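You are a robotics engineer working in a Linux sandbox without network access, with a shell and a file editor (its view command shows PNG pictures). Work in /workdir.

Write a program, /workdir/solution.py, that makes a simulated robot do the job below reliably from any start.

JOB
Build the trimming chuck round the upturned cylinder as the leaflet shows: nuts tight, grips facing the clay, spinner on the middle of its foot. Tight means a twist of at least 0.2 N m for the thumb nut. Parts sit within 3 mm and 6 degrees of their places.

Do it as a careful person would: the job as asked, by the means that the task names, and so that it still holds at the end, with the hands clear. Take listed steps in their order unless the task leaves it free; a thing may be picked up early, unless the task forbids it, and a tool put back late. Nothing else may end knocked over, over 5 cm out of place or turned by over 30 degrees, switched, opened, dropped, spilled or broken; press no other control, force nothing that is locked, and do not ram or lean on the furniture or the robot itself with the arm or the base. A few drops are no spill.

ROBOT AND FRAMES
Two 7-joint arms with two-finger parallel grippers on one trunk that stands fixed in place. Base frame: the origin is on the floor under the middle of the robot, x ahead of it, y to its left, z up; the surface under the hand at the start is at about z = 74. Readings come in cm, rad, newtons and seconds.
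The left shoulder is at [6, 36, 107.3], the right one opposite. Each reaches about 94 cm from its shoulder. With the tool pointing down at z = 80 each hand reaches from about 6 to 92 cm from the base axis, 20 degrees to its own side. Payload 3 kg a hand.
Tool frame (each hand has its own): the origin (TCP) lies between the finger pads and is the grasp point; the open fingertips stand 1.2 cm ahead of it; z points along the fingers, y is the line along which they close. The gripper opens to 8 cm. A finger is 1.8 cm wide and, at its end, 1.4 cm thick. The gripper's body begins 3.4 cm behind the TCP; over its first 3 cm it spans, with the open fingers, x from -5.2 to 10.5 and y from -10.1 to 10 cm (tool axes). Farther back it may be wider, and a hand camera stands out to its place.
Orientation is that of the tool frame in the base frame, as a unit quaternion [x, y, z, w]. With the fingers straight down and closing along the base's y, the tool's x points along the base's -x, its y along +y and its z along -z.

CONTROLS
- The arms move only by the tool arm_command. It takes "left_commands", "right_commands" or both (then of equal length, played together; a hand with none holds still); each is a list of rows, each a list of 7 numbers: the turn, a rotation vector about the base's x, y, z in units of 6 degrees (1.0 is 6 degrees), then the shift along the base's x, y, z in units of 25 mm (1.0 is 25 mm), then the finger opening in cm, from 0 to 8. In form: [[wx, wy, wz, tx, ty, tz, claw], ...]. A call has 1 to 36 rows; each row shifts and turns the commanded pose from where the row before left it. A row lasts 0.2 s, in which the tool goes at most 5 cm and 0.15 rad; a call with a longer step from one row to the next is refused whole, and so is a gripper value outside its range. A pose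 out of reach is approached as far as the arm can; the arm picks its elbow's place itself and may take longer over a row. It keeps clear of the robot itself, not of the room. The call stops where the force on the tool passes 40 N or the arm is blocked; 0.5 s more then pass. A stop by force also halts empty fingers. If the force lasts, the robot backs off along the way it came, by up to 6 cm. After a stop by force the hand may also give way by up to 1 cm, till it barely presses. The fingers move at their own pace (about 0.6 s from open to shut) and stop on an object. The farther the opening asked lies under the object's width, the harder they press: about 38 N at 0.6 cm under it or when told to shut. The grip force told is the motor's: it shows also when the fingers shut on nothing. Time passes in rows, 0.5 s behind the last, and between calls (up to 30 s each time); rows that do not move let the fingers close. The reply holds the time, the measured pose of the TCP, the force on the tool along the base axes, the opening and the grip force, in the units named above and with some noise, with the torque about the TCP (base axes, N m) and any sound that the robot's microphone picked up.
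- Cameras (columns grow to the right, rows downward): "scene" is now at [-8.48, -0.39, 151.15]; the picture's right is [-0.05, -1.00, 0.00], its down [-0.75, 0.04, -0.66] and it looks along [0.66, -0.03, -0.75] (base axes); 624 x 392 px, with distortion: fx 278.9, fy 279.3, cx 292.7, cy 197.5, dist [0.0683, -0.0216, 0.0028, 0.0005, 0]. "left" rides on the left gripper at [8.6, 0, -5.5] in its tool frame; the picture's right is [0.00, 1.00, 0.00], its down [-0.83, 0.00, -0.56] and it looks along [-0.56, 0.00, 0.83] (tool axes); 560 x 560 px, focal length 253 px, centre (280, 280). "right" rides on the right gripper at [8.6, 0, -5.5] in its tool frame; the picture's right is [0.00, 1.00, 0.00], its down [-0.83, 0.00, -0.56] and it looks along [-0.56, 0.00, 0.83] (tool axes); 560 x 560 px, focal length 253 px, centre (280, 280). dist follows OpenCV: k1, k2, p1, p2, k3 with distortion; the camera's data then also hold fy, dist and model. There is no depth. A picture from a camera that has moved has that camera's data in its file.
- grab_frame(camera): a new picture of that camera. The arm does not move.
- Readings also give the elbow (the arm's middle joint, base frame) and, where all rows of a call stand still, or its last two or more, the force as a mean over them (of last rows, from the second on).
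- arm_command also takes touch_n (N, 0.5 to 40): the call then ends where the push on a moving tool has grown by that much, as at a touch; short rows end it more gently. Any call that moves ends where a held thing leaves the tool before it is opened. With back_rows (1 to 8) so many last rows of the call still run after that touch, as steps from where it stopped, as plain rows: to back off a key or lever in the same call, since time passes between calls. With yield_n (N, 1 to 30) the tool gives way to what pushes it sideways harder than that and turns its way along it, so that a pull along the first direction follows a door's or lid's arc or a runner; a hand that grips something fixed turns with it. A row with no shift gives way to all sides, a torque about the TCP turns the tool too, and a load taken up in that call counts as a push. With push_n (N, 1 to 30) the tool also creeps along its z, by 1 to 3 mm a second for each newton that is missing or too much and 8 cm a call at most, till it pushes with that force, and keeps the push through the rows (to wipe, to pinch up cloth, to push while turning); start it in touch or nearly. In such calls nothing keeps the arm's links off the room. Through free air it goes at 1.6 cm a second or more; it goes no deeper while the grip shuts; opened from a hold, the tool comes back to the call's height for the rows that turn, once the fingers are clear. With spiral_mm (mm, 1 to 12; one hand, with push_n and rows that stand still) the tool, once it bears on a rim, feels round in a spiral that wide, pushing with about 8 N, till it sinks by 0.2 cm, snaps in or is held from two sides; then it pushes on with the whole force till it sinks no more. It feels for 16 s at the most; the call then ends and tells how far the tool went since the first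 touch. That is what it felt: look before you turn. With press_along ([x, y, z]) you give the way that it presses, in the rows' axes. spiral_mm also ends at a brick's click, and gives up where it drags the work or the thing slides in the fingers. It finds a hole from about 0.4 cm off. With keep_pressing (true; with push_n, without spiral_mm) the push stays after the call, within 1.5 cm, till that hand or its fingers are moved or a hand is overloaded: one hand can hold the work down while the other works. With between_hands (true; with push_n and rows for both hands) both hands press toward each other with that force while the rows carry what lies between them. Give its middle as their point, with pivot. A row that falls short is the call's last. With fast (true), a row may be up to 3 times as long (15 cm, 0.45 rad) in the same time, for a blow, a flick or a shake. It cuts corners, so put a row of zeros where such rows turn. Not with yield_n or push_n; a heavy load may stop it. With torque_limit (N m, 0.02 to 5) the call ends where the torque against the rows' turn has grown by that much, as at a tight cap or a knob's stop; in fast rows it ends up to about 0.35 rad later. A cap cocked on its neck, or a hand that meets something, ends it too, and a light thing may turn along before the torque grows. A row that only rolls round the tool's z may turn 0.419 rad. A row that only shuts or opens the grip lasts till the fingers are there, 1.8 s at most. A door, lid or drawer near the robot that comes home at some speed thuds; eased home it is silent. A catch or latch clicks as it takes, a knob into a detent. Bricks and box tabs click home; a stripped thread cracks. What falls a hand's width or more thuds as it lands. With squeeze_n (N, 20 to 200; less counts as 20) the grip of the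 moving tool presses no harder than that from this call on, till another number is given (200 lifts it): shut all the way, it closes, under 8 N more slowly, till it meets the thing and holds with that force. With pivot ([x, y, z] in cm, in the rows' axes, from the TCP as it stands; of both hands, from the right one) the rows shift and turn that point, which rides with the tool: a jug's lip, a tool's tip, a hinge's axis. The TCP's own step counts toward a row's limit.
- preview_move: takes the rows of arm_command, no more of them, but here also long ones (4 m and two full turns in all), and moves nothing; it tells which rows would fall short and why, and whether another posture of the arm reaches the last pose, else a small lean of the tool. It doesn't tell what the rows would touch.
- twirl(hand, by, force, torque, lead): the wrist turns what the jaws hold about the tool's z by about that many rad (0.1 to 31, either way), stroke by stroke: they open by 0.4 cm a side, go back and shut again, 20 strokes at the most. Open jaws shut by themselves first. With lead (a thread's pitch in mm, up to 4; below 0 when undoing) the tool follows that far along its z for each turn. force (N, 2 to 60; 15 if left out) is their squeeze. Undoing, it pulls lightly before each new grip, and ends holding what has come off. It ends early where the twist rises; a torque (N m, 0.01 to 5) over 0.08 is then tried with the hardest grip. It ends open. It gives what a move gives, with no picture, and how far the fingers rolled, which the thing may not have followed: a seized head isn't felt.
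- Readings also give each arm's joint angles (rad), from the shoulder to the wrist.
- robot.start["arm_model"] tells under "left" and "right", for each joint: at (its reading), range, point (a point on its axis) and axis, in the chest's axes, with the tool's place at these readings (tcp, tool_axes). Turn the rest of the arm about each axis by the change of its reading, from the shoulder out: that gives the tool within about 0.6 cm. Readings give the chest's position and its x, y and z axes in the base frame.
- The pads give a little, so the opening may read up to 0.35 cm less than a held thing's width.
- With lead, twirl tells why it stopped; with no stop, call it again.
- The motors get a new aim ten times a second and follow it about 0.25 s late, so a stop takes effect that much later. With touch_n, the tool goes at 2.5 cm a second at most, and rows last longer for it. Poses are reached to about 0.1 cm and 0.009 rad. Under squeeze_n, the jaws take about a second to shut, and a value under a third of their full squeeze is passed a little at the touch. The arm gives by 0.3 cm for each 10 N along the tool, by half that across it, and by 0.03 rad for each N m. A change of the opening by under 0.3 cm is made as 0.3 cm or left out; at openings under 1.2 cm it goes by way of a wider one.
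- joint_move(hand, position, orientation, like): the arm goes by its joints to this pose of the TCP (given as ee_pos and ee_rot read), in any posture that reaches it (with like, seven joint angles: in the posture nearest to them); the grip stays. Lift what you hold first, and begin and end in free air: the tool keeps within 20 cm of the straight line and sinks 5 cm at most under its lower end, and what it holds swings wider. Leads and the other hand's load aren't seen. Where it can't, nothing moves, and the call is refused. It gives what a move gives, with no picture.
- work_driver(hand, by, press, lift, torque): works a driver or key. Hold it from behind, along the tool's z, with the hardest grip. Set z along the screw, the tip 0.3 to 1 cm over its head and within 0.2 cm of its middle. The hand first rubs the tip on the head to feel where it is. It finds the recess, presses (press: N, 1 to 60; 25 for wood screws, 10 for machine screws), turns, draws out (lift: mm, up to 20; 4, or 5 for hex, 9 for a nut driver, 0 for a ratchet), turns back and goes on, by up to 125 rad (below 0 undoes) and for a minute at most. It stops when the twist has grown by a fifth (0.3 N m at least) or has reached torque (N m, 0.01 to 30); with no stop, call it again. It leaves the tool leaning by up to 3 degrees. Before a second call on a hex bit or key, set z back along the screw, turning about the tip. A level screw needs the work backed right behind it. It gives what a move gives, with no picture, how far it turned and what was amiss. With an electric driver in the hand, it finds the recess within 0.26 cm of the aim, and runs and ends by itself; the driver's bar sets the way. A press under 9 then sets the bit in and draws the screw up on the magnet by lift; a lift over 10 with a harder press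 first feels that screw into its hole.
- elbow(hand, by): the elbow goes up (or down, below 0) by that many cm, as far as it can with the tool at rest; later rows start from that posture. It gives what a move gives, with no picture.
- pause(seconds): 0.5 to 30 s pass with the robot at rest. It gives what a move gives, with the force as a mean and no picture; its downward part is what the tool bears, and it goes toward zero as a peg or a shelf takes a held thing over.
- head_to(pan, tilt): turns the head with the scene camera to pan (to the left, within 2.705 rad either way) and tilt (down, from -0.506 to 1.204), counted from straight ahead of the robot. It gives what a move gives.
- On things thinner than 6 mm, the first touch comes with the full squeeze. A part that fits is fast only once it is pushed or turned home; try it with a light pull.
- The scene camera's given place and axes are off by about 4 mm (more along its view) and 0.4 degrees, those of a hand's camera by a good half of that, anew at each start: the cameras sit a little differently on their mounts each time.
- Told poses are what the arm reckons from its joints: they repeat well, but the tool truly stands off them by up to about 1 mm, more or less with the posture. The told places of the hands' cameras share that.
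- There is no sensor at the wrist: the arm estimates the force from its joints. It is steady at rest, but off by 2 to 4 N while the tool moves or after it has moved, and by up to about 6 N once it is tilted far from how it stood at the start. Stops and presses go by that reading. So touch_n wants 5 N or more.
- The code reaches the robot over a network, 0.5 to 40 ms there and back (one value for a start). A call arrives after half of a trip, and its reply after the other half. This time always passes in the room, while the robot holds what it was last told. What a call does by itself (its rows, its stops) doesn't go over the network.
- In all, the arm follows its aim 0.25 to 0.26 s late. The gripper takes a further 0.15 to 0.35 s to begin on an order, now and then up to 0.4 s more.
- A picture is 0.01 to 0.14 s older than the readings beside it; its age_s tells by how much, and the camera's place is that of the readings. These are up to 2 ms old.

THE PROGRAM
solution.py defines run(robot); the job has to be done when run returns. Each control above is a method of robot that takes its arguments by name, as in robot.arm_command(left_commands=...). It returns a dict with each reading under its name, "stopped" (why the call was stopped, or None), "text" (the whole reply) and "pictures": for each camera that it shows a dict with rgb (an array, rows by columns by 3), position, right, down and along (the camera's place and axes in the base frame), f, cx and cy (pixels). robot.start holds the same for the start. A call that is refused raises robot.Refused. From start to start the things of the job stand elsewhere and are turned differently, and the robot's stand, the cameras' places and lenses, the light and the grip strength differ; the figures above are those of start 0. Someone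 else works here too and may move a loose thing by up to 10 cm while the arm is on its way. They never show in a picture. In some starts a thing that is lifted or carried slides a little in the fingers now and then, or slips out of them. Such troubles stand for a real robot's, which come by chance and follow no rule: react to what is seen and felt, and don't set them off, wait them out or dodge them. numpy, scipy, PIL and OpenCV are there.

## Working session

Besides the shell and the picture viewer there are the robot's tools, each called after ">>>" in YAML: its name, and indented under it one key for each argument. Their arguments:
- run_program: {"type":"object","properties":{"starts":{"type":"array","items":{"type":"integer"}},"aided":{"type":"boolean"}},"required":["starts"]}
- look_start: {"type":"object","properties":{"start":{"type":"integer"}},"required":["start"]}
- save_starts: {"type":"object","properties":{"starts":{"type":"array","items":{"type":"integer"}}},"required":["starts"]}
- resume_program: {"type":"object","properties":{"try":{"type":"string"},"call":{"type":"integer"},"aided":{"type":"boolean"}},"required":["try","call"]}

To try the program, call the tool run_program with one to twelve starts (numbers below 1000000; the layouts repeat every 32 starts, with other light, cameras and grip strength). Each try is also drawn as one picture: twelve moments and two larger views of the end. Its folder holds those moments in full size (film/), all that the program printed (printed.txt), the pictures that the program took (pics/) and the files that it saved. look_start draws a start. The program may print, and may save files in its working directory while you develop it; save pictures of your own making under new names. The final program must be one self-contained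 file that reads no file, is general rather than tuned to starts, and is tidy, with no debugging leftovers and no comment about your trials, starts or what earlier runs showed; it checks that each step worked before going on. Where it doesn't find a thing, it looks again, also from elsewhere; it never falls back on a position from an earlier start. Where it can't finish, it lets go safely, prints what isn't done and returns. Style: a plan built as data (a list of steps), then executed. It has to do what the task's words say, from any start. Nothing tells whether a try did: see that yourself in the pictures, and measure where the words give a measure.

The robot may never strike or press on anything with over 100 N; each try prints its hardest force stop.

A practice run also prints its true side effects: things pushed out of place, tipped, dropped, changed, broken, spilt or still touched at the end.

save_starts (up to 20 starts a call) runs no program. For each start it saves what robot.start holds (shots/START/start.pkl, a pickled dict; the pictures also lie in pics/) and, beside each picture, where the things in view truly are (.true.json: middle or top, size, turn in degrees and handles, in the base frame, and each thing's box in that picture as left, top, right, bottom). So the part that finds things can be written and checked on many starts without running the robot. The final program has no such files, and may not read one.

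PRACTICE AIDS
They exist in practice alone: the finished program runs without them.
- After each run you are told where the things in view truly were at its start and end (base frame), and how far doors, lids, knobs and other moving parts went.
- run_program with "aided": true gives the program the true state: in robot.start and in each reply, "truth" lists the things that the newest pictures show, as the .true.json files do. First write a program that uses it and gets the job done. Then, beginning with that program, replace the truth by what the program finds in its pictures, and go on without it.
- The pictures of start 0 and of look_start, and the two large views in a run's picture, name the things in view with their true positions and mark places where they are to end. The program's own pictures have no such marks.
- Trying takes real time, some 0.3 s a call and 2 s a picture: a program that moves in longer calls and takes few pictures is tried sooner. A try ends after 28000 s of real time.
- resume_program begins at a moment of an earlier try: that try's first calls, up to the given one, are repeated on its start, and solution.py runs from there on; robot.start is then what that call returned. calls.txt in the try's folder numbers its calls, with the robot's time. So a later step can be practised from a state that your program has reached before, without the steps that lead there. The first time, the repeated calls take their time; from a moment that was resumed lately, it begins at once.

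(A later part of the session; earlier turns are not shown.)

```bash
cd /workdir; cat src/10_geometry.py src/20_things.py
```

```text
"""Build the trimming chuck round the upturned cylinder, in the order of the leaflet.

The hand cameras find every part by fitting its shape to the edges in their pictures.  Each
step of PLAN then takes a part (by way of the table if it has to be turned over or handed to
the other arm), measures how it sits in the fingers, sets it in by touch and looks whether it
is home.  Lengths are in cm and angles in degrees; poses are 4 x 4 matrices.
"""
import contextlib
import copy
import functools
import itertools
from collections import namedtuple

import cv2
import numpy as np
from scipy import ndimage
from scipy.spatial import ConvexHull
from scipy.spatial.transform import Rotation

# ------------------------------------------------------------------------------- geometry

X, Y, Z = np.eye(3)


def turn(axis, degrees):
    return spin(np.multiply.outer(degrees, axis))


def rotvec(R):
    return Rotation.from_matrix(R).as_rotvec(degrees=True)


def spin(vector):
    return Rotation.from_rotvec(vector, degrees=True).as_matrix()


def pose(R=np.eye(3), p=(0, 0, 0)):
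    T = np.zeros(np.broadcast_shapes(np.shape(R)[:-2], np.shape(p)[:-1]) + (4, 4))
    T[..., :3, :3], T[..., :3, 3], T[..., 3, 3] = R, p, 1
    return T


def inverse(T):
    return np.linalg.inv(T)


def shifted(T, by):
    return pose(T[..., :3, :3], T[..., :3, 3] + by)


def apart(A, B):
    """Distance and angle between poses."""
    cosine = ((A[..., :3, :3] * B[..., :3, :3]).sum((-1, -2)) - 1) / 2
    return norm(A[..., :3, 3] - B[..., :3, 3]), np.degrees(np.arccos(np.clip(cosine, -1, 1)))


def close(A, B, distance, degrees):
    gap, twist = apart(A, B)
    return (gap < distance) & (twist < degrees)


def apply(T, points):
    return np.asarray(points) @ T[:3, :3].T + T[:3, 3]


def norm(v):
    return np.linalg.norm(v, axis=-1)


def unit(v):
    return v / np.maximum(norm(v), 1e-9)[..., None]


def dot(a, b):
    return (a * b).sum(-1)


def angle(a, b):
    return np.degrees(np.arccos(np.clip(dot(unit(a), unit(b)), -1, 1)))


def bearing(v):
    return np.degrees(np.arctan2(v[1], v[0]))


def wrap(degrees, period=360):
    return (degrees + period / 2) % period - period / 2


def align(a, b):
    """The least rotation that takes direction a to direction b."""
    return turn(unit(np.cross(a, b)), angle(a, b))


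def lattice(*axes):
    return np.stack(np.meshgrid(*axes, indexing='ij'), -1).reshape(-1, len(axes)).astype(float)


def span(half, step):
    return np.arange(-round(half / step), round(half / step) + 1) * step


def circle(radius, z, sides=36, x=0.0, phase=0.0):
    a = np.radians(phase) + np.arange(sides) * 2 * np.pi / sides
    return np.c_[x + radius * np.cos(a), radius * np.sin(a), np.full(sides, z)]


def square(side, z, x=0.0):
    return circle(side / np.sqrt(2), z, 4, x, 45)


class Solid:
    """The convex hull of some points.  berth is the least and the wished distance of a hand from it."""

    def __init__(self, *points, berth=(0.08, 0.6)):
        points, self.berth = np.vstack(points), berth
        hull = ConvexHull(points)
        self.corners = points[hull.vertices]
        self.planes = np.unique(hull.equations.round(5), axis=0)
        self.centre = (self.corners.min(0) + self.corners.max(0)) / 2
        self.radius = norm(self.corners - self.centre).max()
        normals = hull.equations[:, :3]
        self.edges = [(*points[np.intersect1d(hull.simplices[i], hull.simplices[j])], normals[i], normals[j])
                      for i, near in enumerate(hull.neighbors) for j in near
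                      if j > i and normals[i] @ normals[j] < 0.99999]
        self.facets = list(zip(points[hull.simplices], normals))

    def at(self, T):
        """A copy in pose T, good for distances and sight lines."""
        other = copy.copy(self)
        normals = self.planes[:, :3] @ T[:3, :3].T
        other.planes = np.c_[normals, self.planes[:, 3] - normals @ T[:3, 3]]
        other.corners, other.centre = apply(T, self.corners), apply(T, self.centre)
        return other

    def distance(self, points):
        return np.transpose(points @ self.planes[:, :3].T + self.planes[:, 3]).copy().max(0)

    def hides(self, eye, points, grown=0.0):
        """Which sight lines from the eye to the points pass through this solid."""
        gap = self.planes[:, :3] @ eye + self.planes[:, 3] - grown
        rate = self.planes[:, :3] @ (points - eye).T + 1e-12
        t = -gap[:, None] / rate
        return np.where(rate < 0, t, 0).max(0, initial=0) < np.where(rate > 0, t, 1).min(0, initial=1)

    def surface(self, step):
        """Points about a step apart all over the solid, with their normals."""
        rows = []
        for (a, b, c), normal in self.facets:
            n = int(1.5 * max(norm(b - a), norm(c - a), norm(c - b)) / step) + 1
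            uv = lattice(range(n + 1), range(n + 1)) / n
            points = a + uv[uv.sum(1) < 1.001] @ [b - a, c - a]
            rows.append(np.c_[points, np.tile(normal, (len(points), 1))])
        rows = np.vstack([np.c_[self.corners, unit(self.corners - self.centre)]] + rows)
        return rows[np.unique((rows[:, :3] / step).round(), axis=0, return_index=True)[1]]


def box(xs, ys, zs, **options):
    return Solid(lattice(xs, ys, zs), **options)


def prism(radius, low, high, sides=36, x=0.0, phase=0.0):
    return Solid(circle(radius, low, sides, x, phase), circle(radius, high, sides, x, phase))


SMOOTH, CREASE, HOLE, PATCH, LINE = range(5)


class Shape:
    """What a thing looks like: convex solids, a colour, and marks on its level faces.

    A mark is (outline, sort, side): a dark HOLE, a PATCH of another colour or a thin dark LINE,
    on a face that looks up (side 1) or down (side -1).  Steel mirrors its surroundings, so only the
    face that is turned up stands out.
    """

    def __init__(self, solids, colour=None, marks=(), step=0.25, marks_only=False):
        self.solids, self.colour = solids, colour
        self.corners = np.vstack([s.corners for s in solids])
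        self.radius = norm(self.corners).max()
        lines = [(a, b, n, m, n + m, SMOOTH if n @ m > 0.9 else CREASE)
                 for s in solids for a, b, n, m in s.edges if not marks_only]
        for outline, sort, side in marks:
            lines += [(a, b, side * Z, side * Z, (a + b) / 2 - outline.mean(0), sort)
                      for a, b in zip(outline, np.roll(outline, 1, 0))]
        rows = []
        for a, b, n, m, out, sort in lines:
            count = max(1, round(norm(b - a) / step))
            rows += [np.r_[a + (b - a) * (k + 0.5) / count, unit(b - a), n, m, unit(out), norm(b - a) / count, sort]
                     for k in range(count)]
        rows = np.array(rows)
        rows = rows[self.distance(rows[:, :3] + 0.03 * rows[:, 12:15] + 0.01 * rows[:, 6:9]) > 0]
        self.rim, self.vectors = rows[:, :3], rows[:, 3:15].reshape(-1, 4, 3)
        self.length, self.sort = rows[:, 15], rows[:, 16].astype(int)
        skin = np.vstack([s.surface(1.6 * step) for s in solids])
        skin = skin[self.distance(skin[:, :3] + 0.03 * skin[:, 3:]) > 0]
        self.skin, self.normals = skin[:, :3], skin[:, 3:]

    def distance(self, points):
        return np.min([s.distance(points) for s in self.solids], 0)

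    def at(self, T):
        return [s.at(T) for s in self.solids]


# ------------------------------------------------------------- the things and the gripper

TABLE, TABLE_REACH = 74.0, 63
BOARD_HEIGHT = 0.9
PLATE_HEIGHT, PLATE_RADIUS = 2.19, 11.5
STUD_RADIUS, STUD_HEIGHT = 9.4, 3.0
WAYS = (0, 120, -120)
STUDS = circle(STUD_RADIUS, 0, 3)
TABLE_TOP = box((-100, 300), (-300, 300), (0, TABLE))

# The plate's origin is the middle of its top, and its x runs through a stud and through a
# corner of the forty-sided rings that are engraved on it.
DISC = prism(PLATE_RADIUS, -PLATE_HEIGHT, 0, 48)
WAY = [prism(0.3, 0, STUD_HEIGHT, 20, STUD_RADIUS)] + [box((4.5, 10.7), (y - 0.25, y + 0.25), (0, 0.38))
                                                      for y in (1.63, -1.63)]
PLATE = Shape([DISC] + [Solid(s.corners @ turn(Z, a).T) for a in WAYS for s in WAY], step=0.5)
RINGS = Shape([DISC], None, [(circle(r, 0, 40), LINE, 1) for r in np.arange(4.49, 11, 1.5)], 0.35, marks_only=True)
BOARD = Shape([box((-13.5, 13.5), (-10.5, 10.5), (-BOARD_HEIGHT, 0))], 'wood', step=1.0)
RACK = box((8.5, 11.5), (-8.6, 8.6), (0, 1.8))
PEGS = [box((-9.9, -9.1), (y - 0.4, y + 0.4), (0, 0.9)) for y in (-6.5, 0, 6.5)]
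ROD_SLOTS = [pose(p=(10, y, 3)) for y in (-6.5, 0, 6.5)]
LEAFLET = Shape([Solid(lattice((-9.7, 9.7), (-21, 21), [0]), lattice([0], (-21, 21), [26.6]), berth=(0.7, 2))],
                step=1.5)

SLIDER = Shape([box((-3.35, 3.35), (-1.275, 1.275), (-0.9, 0.9))], 'blue',
               [(circle(0.45, 0.9, 12, 2.0), HOLE, 1), (square(1.44, 0.9, -1.98), HOLE, 1),
                (circle(0.43, -0.9, 12, 2.0), HOLE, -1), (square(1.28, -0.9, -2.0), HOLE, -1)])
NUT = Shape([prism(1.287, -0.38, 0.74, 10), prism(0.85, -0.74, -0.38, 24)], 'yellow',
            [(circle(0.34, 0.74, 12), HOLE, 1), (circle(0.34, -0.74, 12), HOLE, -1)], step=0.2)
CUSHION = Shape([prism(2.865, -0.45, 0.45)], 'black')
ROD = Shape([box((-0.6, 0.6), (-0.6, 0.6), (-3, 3))], 'steel', step=0.15)
CHAMFER = 0.11  # round a rod's ends; the one that faces the camera is as bright as the top
CYLINDER = Shape([Solid(circle(2.69, -4.22), circle(2.69, 3.74), circle(2.5, 4.22))], 'clay',
                 [(circle(2.25, -4.22, 30), HOLE, -1)], step=0.4)
GRIP = Shape([box((-0.46, 1.9), (-1.18, 1.18), (-0.98, 0.98)),
              Solid(lattice((-0.46, -1.34), (-0.9, 0.9), (-0.97, 0.97)), lattice([-1.9], (-0.9, 0.9), (-0.47, 0.47)))],
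             'red', [(square(1.5, -0.98, 0.72), HOLE, -1)], step=0.2)
SPINNER = Shape([prism(1.87, -0.67, 0.52), prism(0.91, 0.52, 0.7, 24)], 'yellow')

DOWN = np.diag([-1.0, 1.0, -1.0])
CAMERA_MOUNT = pose(turn(Y, -34.23) @ turn(Z, 90), (8.57, 0, -5.46))
FINGER = [box((-0.9, 0.9), (0, 1.4), (-0.9, 1.2)),
          Solid(lattice((-0.9, 0.9), (0.7, 1.6), [-0.6]), lattice((-1.1, 1.1), (1.2, 2.8), [-3.4]))]
PALM = Solid(lattice((-1.9, 1.9), (-10.1, 10.1), [-3.4]), lattice((-3.2, 3.2), (-10.3, 10.3), [-10]))
BODY = [prism(4.5, -22, -10, 12), PALM, box((-5.2, -3), (-1.7, 1.7), (-8.2, -4.6)),
        Solid(apply(CAMERA_MOUNT, lattice((-1.2, 1.2), (-1.2, 1.2), (-2.6, -0.2)))),
        Solid(lattice([3], (-0.6, 0.6), (-9, -10.2)), lattice([9], (-0.6, 0.6), (-6.4, -7.6)))]


def finger_solids(width):
    return [s.at(pose(R) @ pose(p=width / 2 * Y)) for s in FINGER for R in (np.eye(3), turn(Z, 180))]


# A way to take a part: the line along which the fingers close, the part's width there, the
# points to close on, how far below them the fingertips may go, and whether the hold is good
# enough to mount the part with it.
Jaw = namedtuple('Jaw', 'axis width centres depths exact')


class Kind:
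    """A kind of part.

    turns are its symmetries, rests the ways it can lie, and a match over clear counts as seeing
    it.  It is squeezed with squeeze newtons, slides travel cm into its place under at most push newtons, and is let go gap cm
    above its seat.  Set down within settle degrees of a rest, it comes to lie in that rest.
    """

    def __init__(self, name, count, shape, jaws, sides=1, flips=False, rests=(), doubts=None, clear=0.35,
                 squeeze=40, travel=0.0, push=6, gap=0.0, short=0.25, settle=20):
        self.name, self.count, self.shape, self.jaws, self.clear = name, count, shape, jaws, clear
        self.squeeze, self.travel, self.push = squeeze, travel, push
        self.gap, self.short, self.settle = gap, short, settle
        self.turns = np.array([pose(turn(Z, 360 * k / sides) @ turn(X, over))
                               for over in (0, 180)[:1 + flips] for k in range(sides)])
        self.rests = [np.eye(3)] + [turn(axis, degrees) for axis, degrees in rests]
        self.doubts = doubts or [0] + [0.1] * len(rests)
        self.ups = np.array([self.turns[:, :3, :3] @ rest[2] for rest in self.rests])
        self.orientations = [[] for _ in self.rests]
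        for (rest, kept), yaw in itertools.product(zip(self.rests, self.orientations), range(0, 360, 12)):
            T = pose(turn(Z, yaw) @ rest)
            if all(apart(self.twin(T, pose(R)), pose(R))[1] > 7 for R in kept):
                kept.append(T[:3, :3])

    def height(self, R):
        """How high the middle is when the part lies on a level surface, turned by R."""
        return -(self.shape.corners @ R[2]).min()

    def twin(self, T, like):
        """Of the poses that look the same as T, the one that is nearest to another."""
        twins = T @ self.turns
        return twins[apart(twins, like)[1].argmin()]

    def lying(self, T):
        """The number of the rest that a pose is nearest to, and the way that is up in that rest."""
        ups = self.ups @ T[:3, :3].T
        rest, twin = np.unravel_index(ups[..., 2].argmax(), ups.shape[:2])
        return rest, ups[rest, twin]


SIDE, OTHER_SIDE, OVER, BACK = (X, 90), (X, -90), (X, 180), (Y, 90)
KINDS = {kind.name: kind for kind in [
    Kind('slider', 3, SLIDER, rests=[SIDE, OTHER_SIDE, OVER], travel=3.0, jaws=[
        Jaw(Y, 2.6, [(0, 0, 0), (-1.2, 0, 0), (1.2, 0, 0), (-2.4, 0, 0), (2.4, 0, 0)], (0.3, 0), True),
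        Jaw(X, 6.8, [(0, 0, 0)], (0.5, 0.1), False), Jaw(Z, 1.8, [(0, 0, 0), (-2, 0, 0), (2, 0, 0)], (0.2,), False)]),
    Kind('nut', 3, NUT, clear=0.4, sides=10, rests=[SIDE, OVER], travel=0.65, settle=25, jaws=[
        Jaw(Y, 2.5, [(0, 0, 0.18)], (0.6, 0.35, 0.1), True), Jaw(Z, 1.5, [(0, 0, 0)], (0.6, 0.1), False)]),
    Kind('cushion', 1, CUSHION, clear=0.3, sides=24, flips=True, rests=[SIDE], squeeze=20, travel=0.35, gap=0.3, jaws=[
        Jaw(Y, 5.76, [(0, 0, 0), (0.5, 0, 0), (-0.5, 0, 0)], (0.22, 0.05), True)]),
    Kind('rod', 3, ROD, clear=0.25, sides=4, flips=True, rests=[SIDE], doubts=(0.2, 0), travel=1.8, short=0.9, settle=4, jaws=[
        Jaw(Y, 1.2, [(0, 0, 2.0)], (1.2, 0.3), True)]),
    Kind('cylinder', 1, CYLINDER, clear=0.2, sides=24, rests=[SIDE, OVER], doubts=(0, 0.03, 0.03), squeeze=20, settle=4, jaws=[
        Jaw(Y, 5.4, [(0, 0, 2.6), (0, 0, 1.0)], (1.2,), True), Jaw(Y, 5.4, [(0, 0, -2.6)], (1.2,), False)]),
    Kind('grip', 3, GRIP, rests=[SIDE, OTHER_SIDE, BACK, OVER], doubts=(0, 0.03, 0.03, 0.03, 0.03), travel=1.4, push=24, jaws=[
        Jaw(Y, 2.4, [(0.7, 0, 0), (1.1, 0, 0)], (0.55, 0.3, 0.05), True),
        Jaw(X, 3.8, [(0, 0, 0)], (0.6, 0.2), False), Jaw(Z, 2.0, [(0.7, 0, 0)], (0.6, 0.1), False)]),
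    Kind('spinner', 1, SPINNER, sides=24, rests=[SIDE, OVER], settle=12, jaws=[
        Jaw(Y, 3.74, [(0, 0, -0.07)], (0.33, 0.1), True)]),
]}
```

```bash
cd /workdir; cat src/30_vision.py
```

```text
# --------------------------------------------------------------------------------- vision

def ramp(value, low, high):
    return np.clip((value - low) / (high - low), 0, 1)


# Colour classes from a = log(red / green), b = log(blue / green) and log brightness, all
# counted from the grey of the table.
COLOURS = {
    'blue': lambda a, b, light: ramp(b - a, 0.25, 0.55),
    'red': lambda a, b, light: ramp(a + 0.2 * np.minimum(b + 0.3, 0), 0.35, 0.6),
    'yellow': lambda a, b, light: ramp(-b - 1.5 * a, 0.1, 0.25) * ramp(-b, 0.05, 0.2),
    'wood': lambda a, b, light: ramp(-b, 0.14, 0.22) * ramp(-b, 0.6, 0.45) * ramp(a, 0.5, 0.35),
    'clay': lambda a, b, light: ramp(a - b, 0.07, 0.13) * ramp(a - b, 0.46, 0.36),
    'black': lambda a, b, light: ramp(light, -0.18, -0.4) * ramp(b - 0.25 * np.minimum(light + 0.7, 0), -0.02, 0.04)
    * ramp(np.abs(b - a), 0.35, 0.22),
    'steel': lambda a, b, light: ramp(np.abs(a - b), 0.35, 0.2) * ramp(light, -0.8, -0.55),
    'purple': lambda a, b, light: ramp(np.minimum(a, b), 0.15, 0.3),
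    None: lambda a, b, light: 0 * a,
}


class Camera:
    """What is learnt about a hand camera: its colour cast and how it truly sits on its mount."""

    def __init__(self):
        self.mount = np.eye(4)
        self.casts = []


class View:
    """One picture of a hand camera, with the pose of the tool that took it."""

    def __init__(self, picture, camera, width):
        axes = np.c_[picture['right'], picture['down'], picture['along']]
        self.told = pose(Rotation.from_matrix(axes).as_matrix(), picture['position'])
        self.tool = self.told @ inverse(CAMERA_MOUNT)
        self.camera = camera
        self.f, self.middle = picture['f'], np.array([picture['cx'], picture['cy']]) - 0.5
        self.rgb = cv2.GaussianBlur(picture['rgb'].astype(np.float32), (0, 0), 0.6)
        self.hand = [s.at(self.tool) for s in finger_solids(width) + [PALM]]
        self.maps = {}
        camera.casts.append(np.median(self.chroma()[:330:4, ::4, :2], (0, 1)))

    @property
    def frame(self):
        return self.told @ self.camera.mount

    @property
    def eye(self):
        return self.frame[:3, 3]

    def chroma(self):
        log = np.log(cv2.GaussianBlur(self.rgb, (0, 0), 0.5) + 4)
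        light = log[..., 1] - np.median(log[:330:4, ::4, 1])
        return np.dstack([log[..., 0] - log[..., 1], log[..., 2] - log[..., 1], light])

    def colour(self, name):
        if name not in self.maps:
            a, b, light = np.moveaxis(self.chroma(), 2, 0)
            cast = np.median(self.camera.casts[:6], 0)
            self.maps[name] = COLOURS[name](a - cast[0], b - cast[1], light).astype(np.float32)
        return self.maps[name]

    def edges(self, spread):
        """Edge strength in eight directions, spread over so many pixels."""
        if spread not in self.maps:
            log = np.log(cv2.GaussianBlur(self.rgb, (0, 0), 0.7) + 20)
            gx, gy = (cv2.Sobel(log, cv2.CV_32F, *order, scale=1 / 8) for order in ((1, 0), (0, 1)))
            xx, xy, yy = (gx * gx).mean(2), (gx * gy).mean(2), (gy * gy).mean(2)
            size, way = np.sqrt(xx + yy), np.arctan2(2 * xy, xx - yy)
            strength = size ** 2 / (size ** 2 + 0.025 ** 2)
            disc = cv2.getStructuringElement(cv2.MORPH_ELLIPSE, (2 * spread + 1,) * 2)
            self.maps[spread] = np.array([
                cv2.dilate((255 * strength * ramp(np.cos(way - k * np.pi / 4), 0.5, 0.9)).astype(np.uint8), disc)
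                for k in range(8)])
        return self.maps[spread]

    def project(self, points):
        local = apply(inverse(self.frame), points)
        depth = np.maximum(local[..., 2], 0.01)
        return local[..., :2] / depth[..., None] * self.f + self.middle, depth

    def inside(self, pixels):
        return ((pixels > 4) & (pixels < 2 * self.middle - 4)).all(-1)

    def sees(self, points, screens=()):
        """Which points lie in the picture with neither the hand nor a screen before them."""
        seen, eye = self.inside(self.project(points)[0]), self.eye
        rays = unit(points - eye)
        solids = self.hand + list(screens)
        offsets = np.array([solid.centre for solid in solids]) - eye
        radii = np.array([solid.radius for solid in solids])
        square_tangents = (offsets ** 2).sum(1) - radii ** 2
        grazed = offsets @ rays.T > np.where(square_tangents > 0, np.sqrt(np.abs(square_tangents)), -1e9)[:, None]
        for k in np.flatnonzero(grazed.any(1)):
            some = seen & grazed[k]
            seen[some] = ~solids[k].hides(eye, points[some] - 0.12 * rays[some], 0.03)
        return seen

    def sample(self, image, pixels):
        pixels = np.clip(pixels, -9, 2000).astype(np.float32)
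        return cv2.remap(image, pixels, None, cv2.INTER_LINEAR, borderMode=cv2.BORDER_REPLICATE)


Trace = namedtuple('Trace', 'points pixels normal pull sort outline weight')


def trace(shape, T, view, screens=()):
    """The edge points that a shape in pose T shows in a view.

    normal points across the edge in the picture; pull is the shift along it per cm of motion.
    """
    eye, points = view.eye, apply(T, shape.rim)
    along, one, two, out = np.moveaxis(shape.vectors @ T[:3, :3].T, 1, 0)
    ray = unit(eye - points)
    facing = np.sort([(one * ray).sum(1), (two * ray).sum(1)], 0)
    outline = (facing[0] <= 0) & (facing[1] > 0) & (shape.sort <= CREASE)
    keep = outline | (shape.sort == CREASE) & (facing[0] > 0.1) | (shape.sort > CREASE) & (facing[0] > 0.25)
    plane = np.cross(ray, along)
    visible_length = shape.length * norm(plane)
    if shape.colour == 'steel':
        outline, end = keep & (np.maximum(one[:, 2], two[:, 2]) > 0.7), np.abs(shape.vectors[:, 0, 2]) < 0.5
        out = np.where(outline[:, None], np.where(one[:, 2:] > two[:, 2:], two, one), out)
        near = dot(out, ray) > 0.3
        points -= CHAMFER * np.where(near[:, None], one + two - out, out) * (outline & end)[:, None]
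        visible_length *= np.where(outline, np.where(end, 1 - 0.4 * near, 0.4), 0.2)
    plane = unit(plane) * np.sign((plane * out).sum(1))[:, None]
    keep[keep] = view.sees(points[keep], screens) if keep.any() else False
    if len(shape.solids) > 1:
        for solid in shape.at(T):
            keep[keep] = ~solid.hides(eye, points[keep] + 0.03 * (ray + plane)[keep], -0.01)
            some = keep & outline
            outline[some] = ~solid.hides(eye, points[some] + 0.1 * plane[some] - 30 * ray[some], -0.01)
    pixels, depth = view.project(points[keep])
    across = (plane[keep] @ view.frame[:3, :3])[:, :2]
    pull = plane[keep] * (view.f / depth / np.maximum(norm(across), 0.1))[:, None]
    weight = np.minimum(visible_length[keep] * view.f / depth / 5, 1)
    return Trace(points[keep], pixels, unit(across), pull, shape.sort[keep], outline[keep], weight)


def measure(shape, view, edge, reach):
    """Offset in pixels of the likeliest edge within reach of each traced point, and how clear it is."""
    steps = span(reach + 2, 0.5)
    across = edge.pixels[:, None] + steps[:, None] * edge.normal[:, None]
    along = edge.normal[:, None, ::-1] * [1, -1]
    strip = sum(view.sample(view.rgb, across + k * along) for k in (-1.2, 0, 1.2)) / 3
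    strip /= strip.mean((1, 2), keepdims=True) + 20
    slope = strip[:, 5:-3] - strip[:, 3:-5]
    size = np.sqrt((slope ** 2).mean(2))
    grey = strip.mean(2)
    line = edge.sort == LINE
    size[line] = np.maximum((grey[:, :-8] + grey[:, 8:]) / 2 - grey[:, 4:-4], 0)[line]
    trust = np.ones_like(size)
    hole = edge.sort == HOLE
    trust[hole] = np.where(slope.mean(2) > 0, 1, 0.25)[hole]
    if shape.colour not in (None, 'steel', 'black'):
        tint = view.sample(view.colour(shape.colour), across)
        inner, outer = tint[:, :-8], tint[:, 8:]
        trust[edge.outline] = (0.3 + 0.4 * inner + 0.3 * np.maximum(inner - outer, 0))[edge.outline]
    steps = steps[4:-4]
    peak = np.zeros(size.shape, bool)
    peak[:, 1:-1] = (size[:, 1:-1] >= size[:, :-2]) & (size[:, 1:-1] > size[:, 2:])
    merit = peak * trust * size / (size + 0.06) * np.exp(-(steps / reach) ** 2)
    rows, best = np.arange(len(size)), merit.argmax(1).clip(1, len(steps) - 2)
    before, top, after = (size[rows, best + k] for k in (-1, 0, 1))
    offset = steps[best] + 0.25 * np.clip((before - after) / (before - 2 * top + after - 1e-9), -1, 1)
    return offset, peak[rows, best] * trust[rows, best] * top ** 2 / (top ** 2 + 0.02 ** 2)


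def sightings(shape, T, views, screens, slack):
    """Per view: the traced edges, their measured offsets and their weights in a fit."""
    for view in views:
        edge = trace(shape, T, view, screens)
        if len(edge.points) > 5:
            reach = np.clip(slack * np.median(norm(edge.pull)), 2, 14)
            offset, clear = measure(shape, view, edge, reach)
            yield view, edge, offset, edge.weight * clear, reach


FREE = (1, 1, 1, 15, 15, 15)
LEVEL = (1, 1, 0.02, 0.2, 0.2, 15)


def fit(shape, T, views, screens=(), sigma=FREE, axes=np.eye(3), slack=0.5):
    """Refine a pose.  sigma says how far it may be off along and about the given axes."""
    start, change = T, np.zeros(7)
    prior = np.diag(1 / np.r_[sigma, 0.25] ** 2)
    for share in (1, 1, 0.7, 0.5, 0.3, 0.15, 0, 0):
        rows = []
        for _, edge, offset, weight, reach in sightings(shape, T, views, screens, share * slack):
            lever = np.cross(edge.points - T[:3, 3], edge.pull) * np.radians(1)
            rows.append(np.c_[edge.pull @ axes, lever @ axes, edge.outline, offset - change[6] * edge.outline,
                              weight, np.full(len(offset), reach)])
        if not rows:
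            break
        J, offset, weight, reach = np.split(np.vstack(rows), [7, 8, 9], 1)
        step = np.zeros(7)
        for tolerance in (0.6, 0.4, 0.25):
            robust = weight / (1 + ((offset - J @ step[:, None]) / (tolerance * reach)) ** 2) ** 2 / (0.4 * reach) ** 2
            step = np.linalg.solve(J.T @ (robust * J) + prior, (J.T @ (robust * offset))[:, 0] - prior @ change)
        change += step
        T = pose(spin(axes @ change[3:6]) @ start[:3, :3], start[:3, 3] + axes @ change[:3])
    return T


def match(shape, T, views, screens=()):
    """How well the pictures bear out a pose: about 1 if they do, 0 or less if not; None if unseen."""
    gain = outline = tint = tinted = 0.0
    for view, edge, offset, weight, _ in sightings(shape, T, views, screens, 0):
        doubt = np.where(edge.outline | (edge.sort > CREASE), 0.35, 0.15)
        gain += (weight * np.exp(-(offset / 1.1) ** 2) - doubt * edge.weight).sum()
        outline += edge.weight[edge.outline | (edge.sort == LINE)].sum()
        skin, normals = apply(T, shape.skin), shape.normals @ T[:3, :3].T
        skin = skin[(dot(normals, unit(view.eye - skin)) > 0.2) & ((normals[:, 2] > 0.5) | (shape.colour != 'steel'))]
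        skin = skin[view.sees(skin, screens)]
        if len(skin):
            pixels = view.project(skin)[0][:, None]
            glare = view.sample(view.rgb, pixels).max(-1) > 248
            tint += np.maximum(view.sample(view.colour(shape.colour), pixels), glare).mean() * weight.sum()
            tinted += weight.sum()
    if outline < 4:
        return None
    lacking = max(0, 0.7 - tint / (tinted + 1e-6)) if shape.colour else 0
    return gain / outline - lacking


def sweep(shape, R, centres, views, screens=(), slack=0.2):
    """A quick, rough match for one orientation at many places near each other."""
    middle = centres.mean(0)
    total, count = np.zeros(len(centres)), 3.0
    for view in views:
        edge = trace(shape, pose(R, middle), view, screens)
        if len(edge.points) < 6:
            continue
        some = np.random.default_rng(0).permutation(len(edge.points))[:90]
        edge = Trace(*(field[some] for field in edge))
        spread = int(np.clip(round(slack * np.median(norm(edge.pull))), 1, 4))
        pixels = view.project(centres[:, None] - middle + edge.points)[0]
        column, row = np.moveaxis(pixels.round().astype(int).clip(0, len(view.rgb) - 1), 2, 0)
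        way = np.round(np.arctan2(edge.normal[:, 1], edge.normal[:, 0]) / (np.pi / 8)).astype(int) % 8
        value = view.edges(spread)[way, row, column] / 255
        if shape.colour not in (None, 'steel'):
            inner, outer = (view.sample(view.colour(shape.colour), pixels + side * (spread + 1) * edge.normal)
                            for side in (-1, 1))
            value += edge.outline * (inner - 0.7 * outer)
        total += (value - 0.3) @ edge.weight
        count += edge.weight[edge.outline].sum()
    return total / count


def colour_map(colour, points, views, screens=()):
    """How much each point is of a colour, over all views that show it; nearer views count more."""
    total, count = np.zeros(len(points)), np.full(len(points), 1e-9)
    for view in views:
        pixels, depth = view.project(points)
        column, row = pixels.round().astype(int).clip(0, len(view.rgb) - 1).T
        weight = view.sees(points, screens) / norm(points - view.eye) ** 4
        total += weight * view.colour(colour)[row, column]
        count += weight
    return total / count


def calibrate(camera, plate, views):
    """Find how a camera sits on its mount, from views of the plate's rings.  Returns the plate's pose."""
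    change = np.zeros(10)
    prior = np.diag(1 / np.array([0.3, 0.3, 0.3, 0.3, 0.3, 0.3, 1, 1, 0.06, 1]) ** 2)
    camera.mount, start = np.eye(4), plate
    for slack in (0.5, 0.5, 0.4, 0.3, 0.2, 0.1, 0, 0):
        rows = []
        for view, edge, offset, weight, reach in sightings(RINGS, plate, views, PLATE.at(plate)[1:], slack):
            R = view.frame[:3, :3]
            lever = np.cross(edge.points - view.eye, edge.pull) * np.radians(1)
            yaw = np.cross(edge.points - plate[:3, 3], edge.pull) @ Z * np.radians(1)
            rows.append(np.c_[-edge.pull @ R, -lever @ R, edge.pull, yaw, offset, weight, np.full(len(offset), reach)])
        J, offset, weight, reach = np.split(np.vstack(rows), [10, 11, 12], 1)
        step = np.zeros(10)
        for tolerance in (0.8, 0.4, 0.25):
            robust = weight / (1 + ((offset - J @ step[:, None]) / (tolerance * reach)) ** 2) ** 2 / (0.6 * reach) ** 2
            step = np.linalg.solve(J.T @ (robust * J) + prior, (J.T @ (robust * offset))[:, 0] - prior @ change)
        change += step
        camera.mount, plate = pose(spin(change[3:6]), change[:3]), shifted(start, change[6:9]) @ pose(turn(Z, change[9]))
    return plate
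```

```bash
cd /workdir; cat src/40_world.py src/50_arm.py
```

```text
# ---------------------------------------------------------------------- what is on the table

class Trouble(Exception):
    """Something did not go as planned."""


class Moved(Trouble):
    """The plate has to be found again."""


class Hopeless(Exception):
    """The job cannot be finished."""


class Part:
    """A part: loose at pose T, or mounted, with its seat given in the plate's frame.

    In a hand, T is its pose in the tool frame, and seen is the pose that best fits its picture:
    the two differ because the grip squashes it.
    """

    def __init__(self, kind, T):
        self.kind, self.T, self.seat, self.seen = kind, T, None, T

    def solids(self):
        return self.kind.shape.at(self.T)

    @property
    def middle(self):
        return self.T[:3, 3]

    @property
    def upright(self):
        return self.kind.lying(self.T)[0] == 0


def peaks(values, points, spacing, least):
    """The points of highest value, some way apart, best first."""
    values = values.copy()
    while values.max() > least:
        best = points[values.argmax()]
        yield best
        values[norm(points - best) < spacing] = least


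def table_points(step, height):
    """A grid over the table, and the shape of a picture of it."""
    xs, ys = np.arange(31, 102, step), np.arange(-84, 84, step)
    return lattice(xs, ys, [height]), (len(xs), len(ys))


def views_of(point, views, screens=(), count=3):
    """The nearest views that show a point."""
    around = point + circle(1.0, 0.5, 6)
    showing = [view for view in views if view.sees(around, screens).mean() > 0.6]
    return sorted(showing, key=lambda view: norm(view.eye - point))[:count]


def best_fit(shape, starts, views, screens, sigma, slack, keep):
    """Sweep each (orientation, centres) start, refine the best few and return (match, pose)."""
    swept = []
    for R, centres in starts:
        scores = sweep(shape, R, centres, views, screens, slack / 2)
        swept.append((scores.max(), pose(R, centres[scores.argmax()])))
    fitted = [fit(shape, T, views, screens, sigma, slack=slack) for _, T in sorted(swept, key=first, reverse=True)[:keep]]
    return max(((match(shape, T, views, screens) or -1, T) for T in fitted), key=first)


def first(pair):
    return pair[0]


class World:
    """The plate, the parts and whatever the hands must keep clear of."""

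    def __init__(self):
        self.plate, self.plate_solids, self.parts = None, [], []
        self.boards, self.furniture, self.walls, self.cloth = [], [], [], []
        self.leaflet, self.slots = None, []

    def set_plate(self, T):
        self.plate, self.plate_solids = T, PLATE.at(T)
        for part in self.parts:
            if part.seat is not None:
                part.T = T @ part.seat

    def screens(self, *without):
        """What may stand in a camera's way."""
        return self.plate_solids + self.clutter(*without)

    def clutter(self, *without):
        return self.furniture + [solid for part in self.parts if part not in without for solid in part.solids()]

    @contextlib.contextmanager
    def lacking(self, parts):
        """The table as it would be without some parts."""
        everything, self.parts = self.parts, [part for part in self.parts if part not in parts]
        yield
        self.parts = everything

    def loose(self, kind=None):
        return [part for part in self.parts if part.seat is None and kind in (None, part.kind)]

    def obstacles(self, *without):
        return self.screens(*without) + self.boards + self.walls + self.cloth + [TABLE_TOP]

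    def ground(self, points):
        """The height of the surface under each point."""
        heights = np.full(len(points), TABLE)
        for solid in self.boards + self.plate_solids[:1]:
            over = solid.distance(points * [1, 1, 0] + solid.centre[2] * Z) < 0
            heights[over] = solid.corners[:, 2].max()
        return heights

    def find_boards(self, views):
        """Find the two boards and the rack on the left one.  Returns the point between them."""
        points, shape = table_points(1.0, TABLE + BOARD_HEIGHT)
        wood = cv2.blur(colour_map('wood', points, views).reshape(shape), (21, 27)).ravel()
        boards = []
        for middle in itertools.islice(peaks(wood, points, 30, 0.35), 2):
            starts = [(turn(Z, yaw), middle + lattice(span(4, 0.5), span(4, 0.5), [0])) for yaw in range(-44, 45, 4)]
            boards.append(best_fit(BOARD, starts, views_of(middle, views, count=4), (), LEVEL, 1.0, 3)[1])
        if len(boards) < 2:
            raise Trouble('the boards were not found')
        left = max(boards, key=lambda T: T[1, 3])
        self.boards = [solid for T in boards for solid in BOARD.at(T)]
        self.furniture = [solid.at(left) for solid in [RACK] + PEGS] + [self.leaflet] * bool(self.leaflet)
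        self.slots = [left @ slot for slot in ROD_SLOTS]
        return (boards[0][:3, 3] + boards[1][:3, 3]) / 2

    def find_fixtures(self, views):
        """Find the boards, the plate between them, the leaflet, the walls and the cloth."""
        self.leaflet = None
        self.find_plate(self.find_boards(views), views)
        middle = self.plate[:3, 3] * [1, 1, 0] + [25, 0, TABLE]
        starts = [(turn(Z, yaw), middle + lattice(span(10, 0.5), span(10, 0.5), [0])) for yaw in range(-12, 13, 3)]
        leaflet = best_fit(LEAFLET, starts, views_of(middle - 10 * X, views, count=6), (), LEVEL, 1.0, 3)[1]
        self.leaflet = LEAFLET.at(leaflet)[0]
        self.furniture.append(self.leaflet)
        self.walls = [box((leaflet[0, 3] + 9, 300), (-300, 300), (0, 300), berth=(1, 3))]

        points, shape = table_points(1.0, TABLE)
        purple = (colour_map('purple', points, views).reshape(shape) > 0.5).sum(0) > 8
        if purple.any():
            self.walls.append(box((-100, 300), (-300, points[:shape[1], 1][purple].max()), (0, 300), berth=(1, 4)))
        self.cloth = []
        self.find_cloth(views)

    def find_plate(self, near, views):
        """Look for the plate around a point: by its rim, then by its studs and rails."""
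        middle = near * [1, 1, 0] + (TABLE + PLATE_HEIGHT) * Z
        views = views_of(middle, views, self.furniture, 4)
        for reach, step, yaws in ((12, 0.5, [0]), (1, 0.25, range(-60, 60, 3))):
            starts = [(turn(Z, yaw), middle + lattice(span(reach, step), span(reach, step), [0])) for yaw in yaws]
            good, T = best_fit(PLATE, starts, views, self.furniture, LEVEL, 2 * step, 4)
            middle = T[:3, 3]
        if good < 0.1:
            raise Trouble('the plate was not found')
        if self.plate is not None:
            T = min((T @ pose(turn(Z, way)) for way in WAYS), key=lambda twin: apart(twin, self.plate)[1])
        self.set_plate(T)

    def refit_plate(self, views, screens):
        """Measure the plate anew in close views, by its rings."""
        level = pose(turn(Z, bearing(self.plate[:, 0])), [*self.plate[:2, 3], TABLE + PLATE_HEIGHT])
        found = []
        for start in (level, fit(PLATE, level, views, screens, LEVEL, slack=0.8)):
            before = screens + PLATE.at(start)[1:]
            T = fit(RINGS, start, views, before, (0.3, 0.3, 0.1, 0.2, 0.2, 2), slack=0.2)
            found.append(((match(RINGS, T, views, before) or -1) + (match(PLATE, T, views, screens) or 0), T))
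        good, T = max(found, key=first)
        note('plate', round(good, 2), *np.round(apart(T, self.plate), 2))
        if good < 0.2:
            raise Moved('the plate is not where it was')
        self.set_plate(T)

    def find_cloth(self, views):
        """Wrap each large yellow heap, sector by sector, in solids that rise from its rim."""
        points, shape = table_points(1.0, TABLE + 1)
        yellow = colour_map('yellow', points, views, self.furniture).reshape(shape) > 0.5
        heaps, _ = ndimage.label(ndimage.binary_opening(ndimage.binary_fill_holes(yellow), np.ones((3, 3))))
        points[:, 2] += np.minimum(1.5 * ndimage.distance_transform_edt(heaps), 4).ravel()
        for heap in np.flatnonzero(np.bincount(heaps.ravel())[1:] > 80) + 1:
            tops = points[heaps.ravel() == heap]
            for way in range(0, 360, 45):
                sector = tops[np.abs(wrap(bearing((tops - tops.mean(0)).T) - way)) < 30]
                feet = (sector[:, None] * [1, 1, 0] + square(0.6, TABLE - 3)).reshape(-1, 3)
                self.cloth += [Solid(sector, feet, berth=(-0.8, 1))] if len(sector) else []

    def slot_at(self, kind, point):
        return next((slot for slot in self.slots if kind.shape is ROD and norm(slot[:3, 3] - point) < 1), None)

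    def locate(self, kind, near, views, screens, reach=1.5):
        """The likeliest pose of a part of some kind near a point, as (match, pose)."""
        views = views_of(near, views, screens)
        if not views:
            return -1, pose(p=near)
        if self.slot_at(kind, near) is not None:
            slot = self.slot_at(kind, near)
            start = slot[:3, :3], slot[:3, 3] + lattice(span(0.6, 0.1), span(0.6, 0.1), [0])
            good, T = best_fit(ROD, [start], views, screens, (0.3, 0.3, 0.003, 0.01, 0.01, 3), 0.2, 1)
            return good + 0.15, T
        screens = [solid for solid in screens if any(
            solid.hides(view.eye, near[None], kind.shape.radius + reach)[0] for view in views)]
        grid = near * [1, 1, 0] + lattice(span(reach, 0.25), span(reach, 0.25), [0])
        around = circle(kind.shape.radius, 0, 24)
        heights = self.ground(near + around)
        stances = [(np.eye(3), grid + self.ground(grid)[:, None] * Z)]
        if np.ptp(heights) > 0:
            edge = unit(np.cross((heights - heights.mean()) @ around, Z))
            stances += [(turn(edge, tilt), grid + heights.min() * Z) for tilt in (12, 24)]
        found = []
        for rest, orientations in enumerate(kind.orientations):
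            starts = [(tilt @ R, feet + kind.height(tilt @ R) * Z)
                      for tilt, feet in stances[:1 if rest else None] for R in orientations]
            found.append(self.rested(kind, best_fit(kind.shape, starts, views, screens, FREE, 0.5, 3)[1], views, screens))
        return max(((good - kind.doubts[kind.lying(T)[0]], T) for good, T in found), key=first)

    def rested(self, kind, T, views, screens):
        """Refine a pose: level on its surface, unless the pictures clearly show it otherwise."""
        T = fit(kind.shape, T, views, screens)
        under = self.ground(apply(T, kind.shape.corners))
        R = align(kind.lying(T)[1], Z) @ T[:3, :3]
        ray = T[:3, 3] - np.mean([view.eye for view in views], 0)
        middle = T[:3, 3] + ray * (under.max() + kind.height(R) - T[2, 3]) / ray[2]
        level = fit(kind.shape, pose(R, middle), views, screens, LEVEL)
        good, tilted = (match(kind.shape, guess, views, screens) or -1 for guess in (level, T))
        tilted -= (0.05 if np.ptp(under) > 0 else 0.2) + (apply(T, kind.shape.corners)[:, 2].min() < under.min() - 0.5)
        good, T = (good, level) if good > tilted else (tilted, T)
        sunk = max([(solid.distance(apply(T, 0.7 * kind.shape.skin)) < -0.05).mean() for solid in screens] + [0])
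        return good - (sunk > 0.45), T

    def follow(self, part, views):
        """Measure a loose part anew in close views.  Returns whether it is still there."""
        kind, screens = part.kind, self.screens(part)
        good, T = self.locate(kind, part.middle, views, screens)
        if self.slot_at(kind, part.middle) is None:
            again, near = self.rested(kind, part.T, views, screens)
            good, T = max((again - kind.doubts[kind.lying(near)[0]] * (kind.shape is not ROD), near), (good, T), key=first)
        latest = match(kind.shape, T, views[-1:], screens)
        good = good if latest is None else min(good, latest + 0.25)
        note('follow', kind.name, round(good, 2), *np.round(apart(kind.twin(T, part.T), part.T), 2), T=T)
        if good > kind.clear:
            part.T = kind.twin(T, part.T)
        return good > kind.clear

    def spots(self, kind, views, screens):
        """Where a part of some kind may be: by its colour, or, if it is a rod, in the rack or by its outline."""
        points, shape = table_points(5 if kind.shape is ROD else 0.5, 0)
        points[:, 2] = self.ground(points) + kind.height(np.eye(3))
        if kind.shape is not ROD:
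            tint = colour_map(kind.shape.colour, points, views, screens).reshape(shape)
            size = 2 * int(1.2 * kind.shape.radius) + 1
            values = (cv2.blur(tint, (size, size)) - cv2.blur(tint, (3 * size + 2,) * 2)).ravel()
        else:
            yield from (slot[:3, 3] for slot in self.slots)
            values = np.zeros(len(points))
            for k, middle in enumerate(points):
                near = views_of(middle, views, screens, 2)
                tile = middle * [1, 1, 0] + lattice(span(2.5, 0.25), span(2.5, 0.25), [0])
                tile[:, 2] = self.ground(tile)
                for R in itertools.chain(*kind.orientations) if near else ():
                    scores = sweep(kind.shape, R, tile + kind.height(R) * Z, near, screens)
                    if scores.max() > values[k]:
                        values[k], points[k] = scores.max(), tile[scores.argmax()] + kind.height(R) * Z
        for solid in self.walls + self.cloth + [self.leaflet]:
            values[solid.distance(points) < 0.8] = 0
        values[np.abs(points[:, 1] - self.plate[1, 3]) > TABLE_REACH] = 0
        yield from peaks(values, points, 2.2, 0.12)

    def search(self, kind, views):
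        """Look in the views for the parts of a kind that are missing.  Returns how many still are."""
        missing = kind.count - sum(part.kind is kind for part in self.parts)
        screens, found = self.screens(), []
        spots = (spot for spot in self.spots(kind, views, screens) if not self.taken(spot, 0.4))
        for spot in itertools.islice(spots, 3 * missing + (9 if kind.shape is ROD else 3) if missing else 0):
            if any(good > kind.clear and kind.shape.distance(apply(inverse(T), spot)) < 0.5 for good, T in found):
                continue
            found.append(self.locate(kind, spot, views, screens))
            if sum(good > kind.clear + 0.15 for good, _ in found) == missing:
                break
        for good, T in sorted(found, key=first, reverse=True):
            if missing and good > kind.clear and not self.taken(T[:3, 3], 0.4):
                self.parts.append(Part(kind, T))
                missing -= 1
        return missing

    def taken(self, point, margin):
        return any(part.kind.shape.distance(apply(inverse(part.T), point)) < margin for part in self.parts)

# ------------------------------------------------------------------------------- the arms

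def lean(T):
    return np.degrees(np.arccos(np.clip(-T[..., 2, 2], -1, 1)))


def backed(T, by):
    return shifted(T, -by * T[..., :3, 2])


def raised(T, by):
    return shifted(T, by * Z)


def skin_of(solids, step):
    return np.vstack([solid.surface(step)[:, :3] for solid in solids])


BODY_SKIN = np.vstack([skin_of(BODY[:1], 1.5), skin_of(BODY[1:], 0.6)])
FINGER_SKIN = skin_of(FINGER, 0.4)
PARKED_HAND = box((-6, 10.5), (-10.5, 10.5), (-35, 31), berth=(2, 6))

# spare is the reach that is left, roll counts from the middle of the last joint's range, bend lies
# between the tool and the line from the shoulder, and swivel tips the plane of the two from upright.
Posture = namedtuple('Posture', 'wrist spare roll bend swivel')


class Arm:
    """One arm with its gripper and camera."""

    def __init__(self, robot, name):
        self.robot, self.name = robot, name
        self.side = 1 if name == 'left' else -1
        self.shoulder = np.array([6, 36 * self.side, 107.3])
        self.parking = pose(DOWN, (37, 42, 105) if name == 'left' else (56, -35, 104))
        self.camera, self.bias = Camera(), np.zeros(3)
        self.opening, self.load, self.load_width = 8, None, 0

    def read(self, reply):
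        self.tool = pose(Rotation.from_quat(reply[self.name + '_ee_rot']).as_matrix(),
                         reply[self.name + '_ee_pos'] + self.bias)
        self.width = reply[self.name + '_gripper_width']
        self.force, self.torque = (np.array(reply[self.name + key]) for key in ('_wrist_force', '_ft_torque'))

    def look(self):
        view = View(self.robot.grab_frame(camera=self.name)['pictures'][self.name], self.camera, self.width)
        self.bias = self.bias + view.tool[:3, 3] - self.tool[:3, 3]
        self.tool = view.tool
        return view

    def posture(self, T):
        """How the arm stands in some tool poses."""
        along = T[..., :3, 2]
        flange = T[..., :3, 3] - 20.7 * along
        line = unit(flange - self.shoulder)
        out = unit(line - along * dot(line, along)[..., None])
        aside = unit(np.cross(Z, line))
        wrist = flange - 8.8 * out
        roll = np.degrees(np.arctan2(dot(out, T[..., :3, 1]), dot(out, T[..., :3, 0])))
        return Posture(wrist, 71.9 - norm(wrist - self.shoulder), wrap(roll + 180 + 45 * self.side),
                       angle(line, along), np.degrees(np.arctan2(dot(along, aside), dot(along, np.cross(aside, line)))))

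    def leeway(self, T):
        """How far the arm is from each of its limits: 0 at the limit, 1 or more at ease."""
        _, spare, roll, bend, swivel = self.posture(T)
        return np.stack([(spare - 0.2) / 2.3, (155 - np.abs(roll)) / 55, (bend - 22) / 28, 1 - (swivel / 60) ** 2], -1)

    def strain(self, T):
        """A cost for coming near the arm's limits; infinite beyond them."""
        leeway = self.leeway(T)
        return np.where(leeway.min(-1) > 0, ramp(leeway, 1, 0) @ [1, 0.6, 1, 2.25], np.inf)

    def hand(self, tools, opening, load):
        """Balls (x, y, z, radius) that cover the hand, the wrist and a load in some tool poses."""
        finger = FINGER_SKIN + opening / 2 * Y
        groups = [(finger, 0), (finger * [-1, -1, 1], 0), (BODY_SKIN, 0.15)]
        if load:
            groups.append((apply(load.T, load.kind.shape.skin), 0))
        return np.vstack([np.c_[self.posture(np.array(tools)).wrist, np.full(len(tools), 6)]] + [
            np.c_[apply(T, points), np.full(len(points), radius)] for T in tools for points, radius in groups])

    def glide(self, A, B, step=4.0, degrees=7.0):
        """Poses from A to B, one for each row, that turn the way round which the wrist allows."""
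        def split(T):
            tip = align(-Z, T[:3, 2])
            return rotvec(tip), bearing(-(tip.T @ T[:3, 0])), self.posture(T).roll + bearing(T[:3, 3] - self.shoulder)

        (tip_a, yaw_a, wound_a), (tip_b, yaw_b, wound_b) = split(A), split(B)
        swing = wound_b - wound_a + wrap(yaw_b - yaw_a - wound_b + wound_a)
        count = int(max(apart(A, B)[0] / step, np.hypot(swing, norm(tip_b - tip_a)) / degrees)) + 1
        share = np.arange(1, count + 1) / count
        R = spin(tip_a + np.outer(share, tip_b - tip_a)) @ turn(Z, yaw_a + share * swing) @ DOWN
        return list(pose(R, A[:3, 3] + np.outer(share, B[:3, 3] - A[:3, 3])))

    def play(self, poses, **options):
        """Go through the poses, one a row.  Returns why the arm stopped early, or None."""
        poses = [self.tool] + list(poses)
        rows = [[*rotvec(B[:3, :3] @ A[:3, :3].T) / 6, *(B[:3, 3] - A[:3, 3]) / 2.5, self.opening]
                for A, B in zip(poses, poses[1:] + poses[-1:])]
        for k in range(0, len(rows), 36):
            reply = self.robot.arm_command(**{self.name + '_commands': np.array(rows[k:k + 36]).tolist()}, **options)
            self.read(reply)
            if reply['stopped']:
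                return reply['stopped']
        return None

    def follow(self, poses, **options):
        """Go through the poses in free air."""
        stopped = self.play(poses, **options)
        if stopped or not close(self.tool, poses[-1], 1.5, 6):
            raise Trouble(f'the {self.name} arm did not get there: {stopped or "it fell short"}')

    def go(self, T, step=2.0, **options):
        self.follow(self.glide(self.tool, T, step), **options)

    def settle(self, T):
        """Take out what is left of a miss."""
        for _ in range(2):
            if not close(self.tool, T, 0.025, 0.3):
                self.go(T, 0.5)

    def feel(self, T, newtons, step=0.2):
        """Go toward a pose till the hand meets something."""
        return self.play(self.glide(self.tool, T, step), touch_n=newtons)

    def set_fingers(self, opening, **options):
        self.opening = float(np.clip(opening, 0, 8))
        self.play([self.tool], **options)
```

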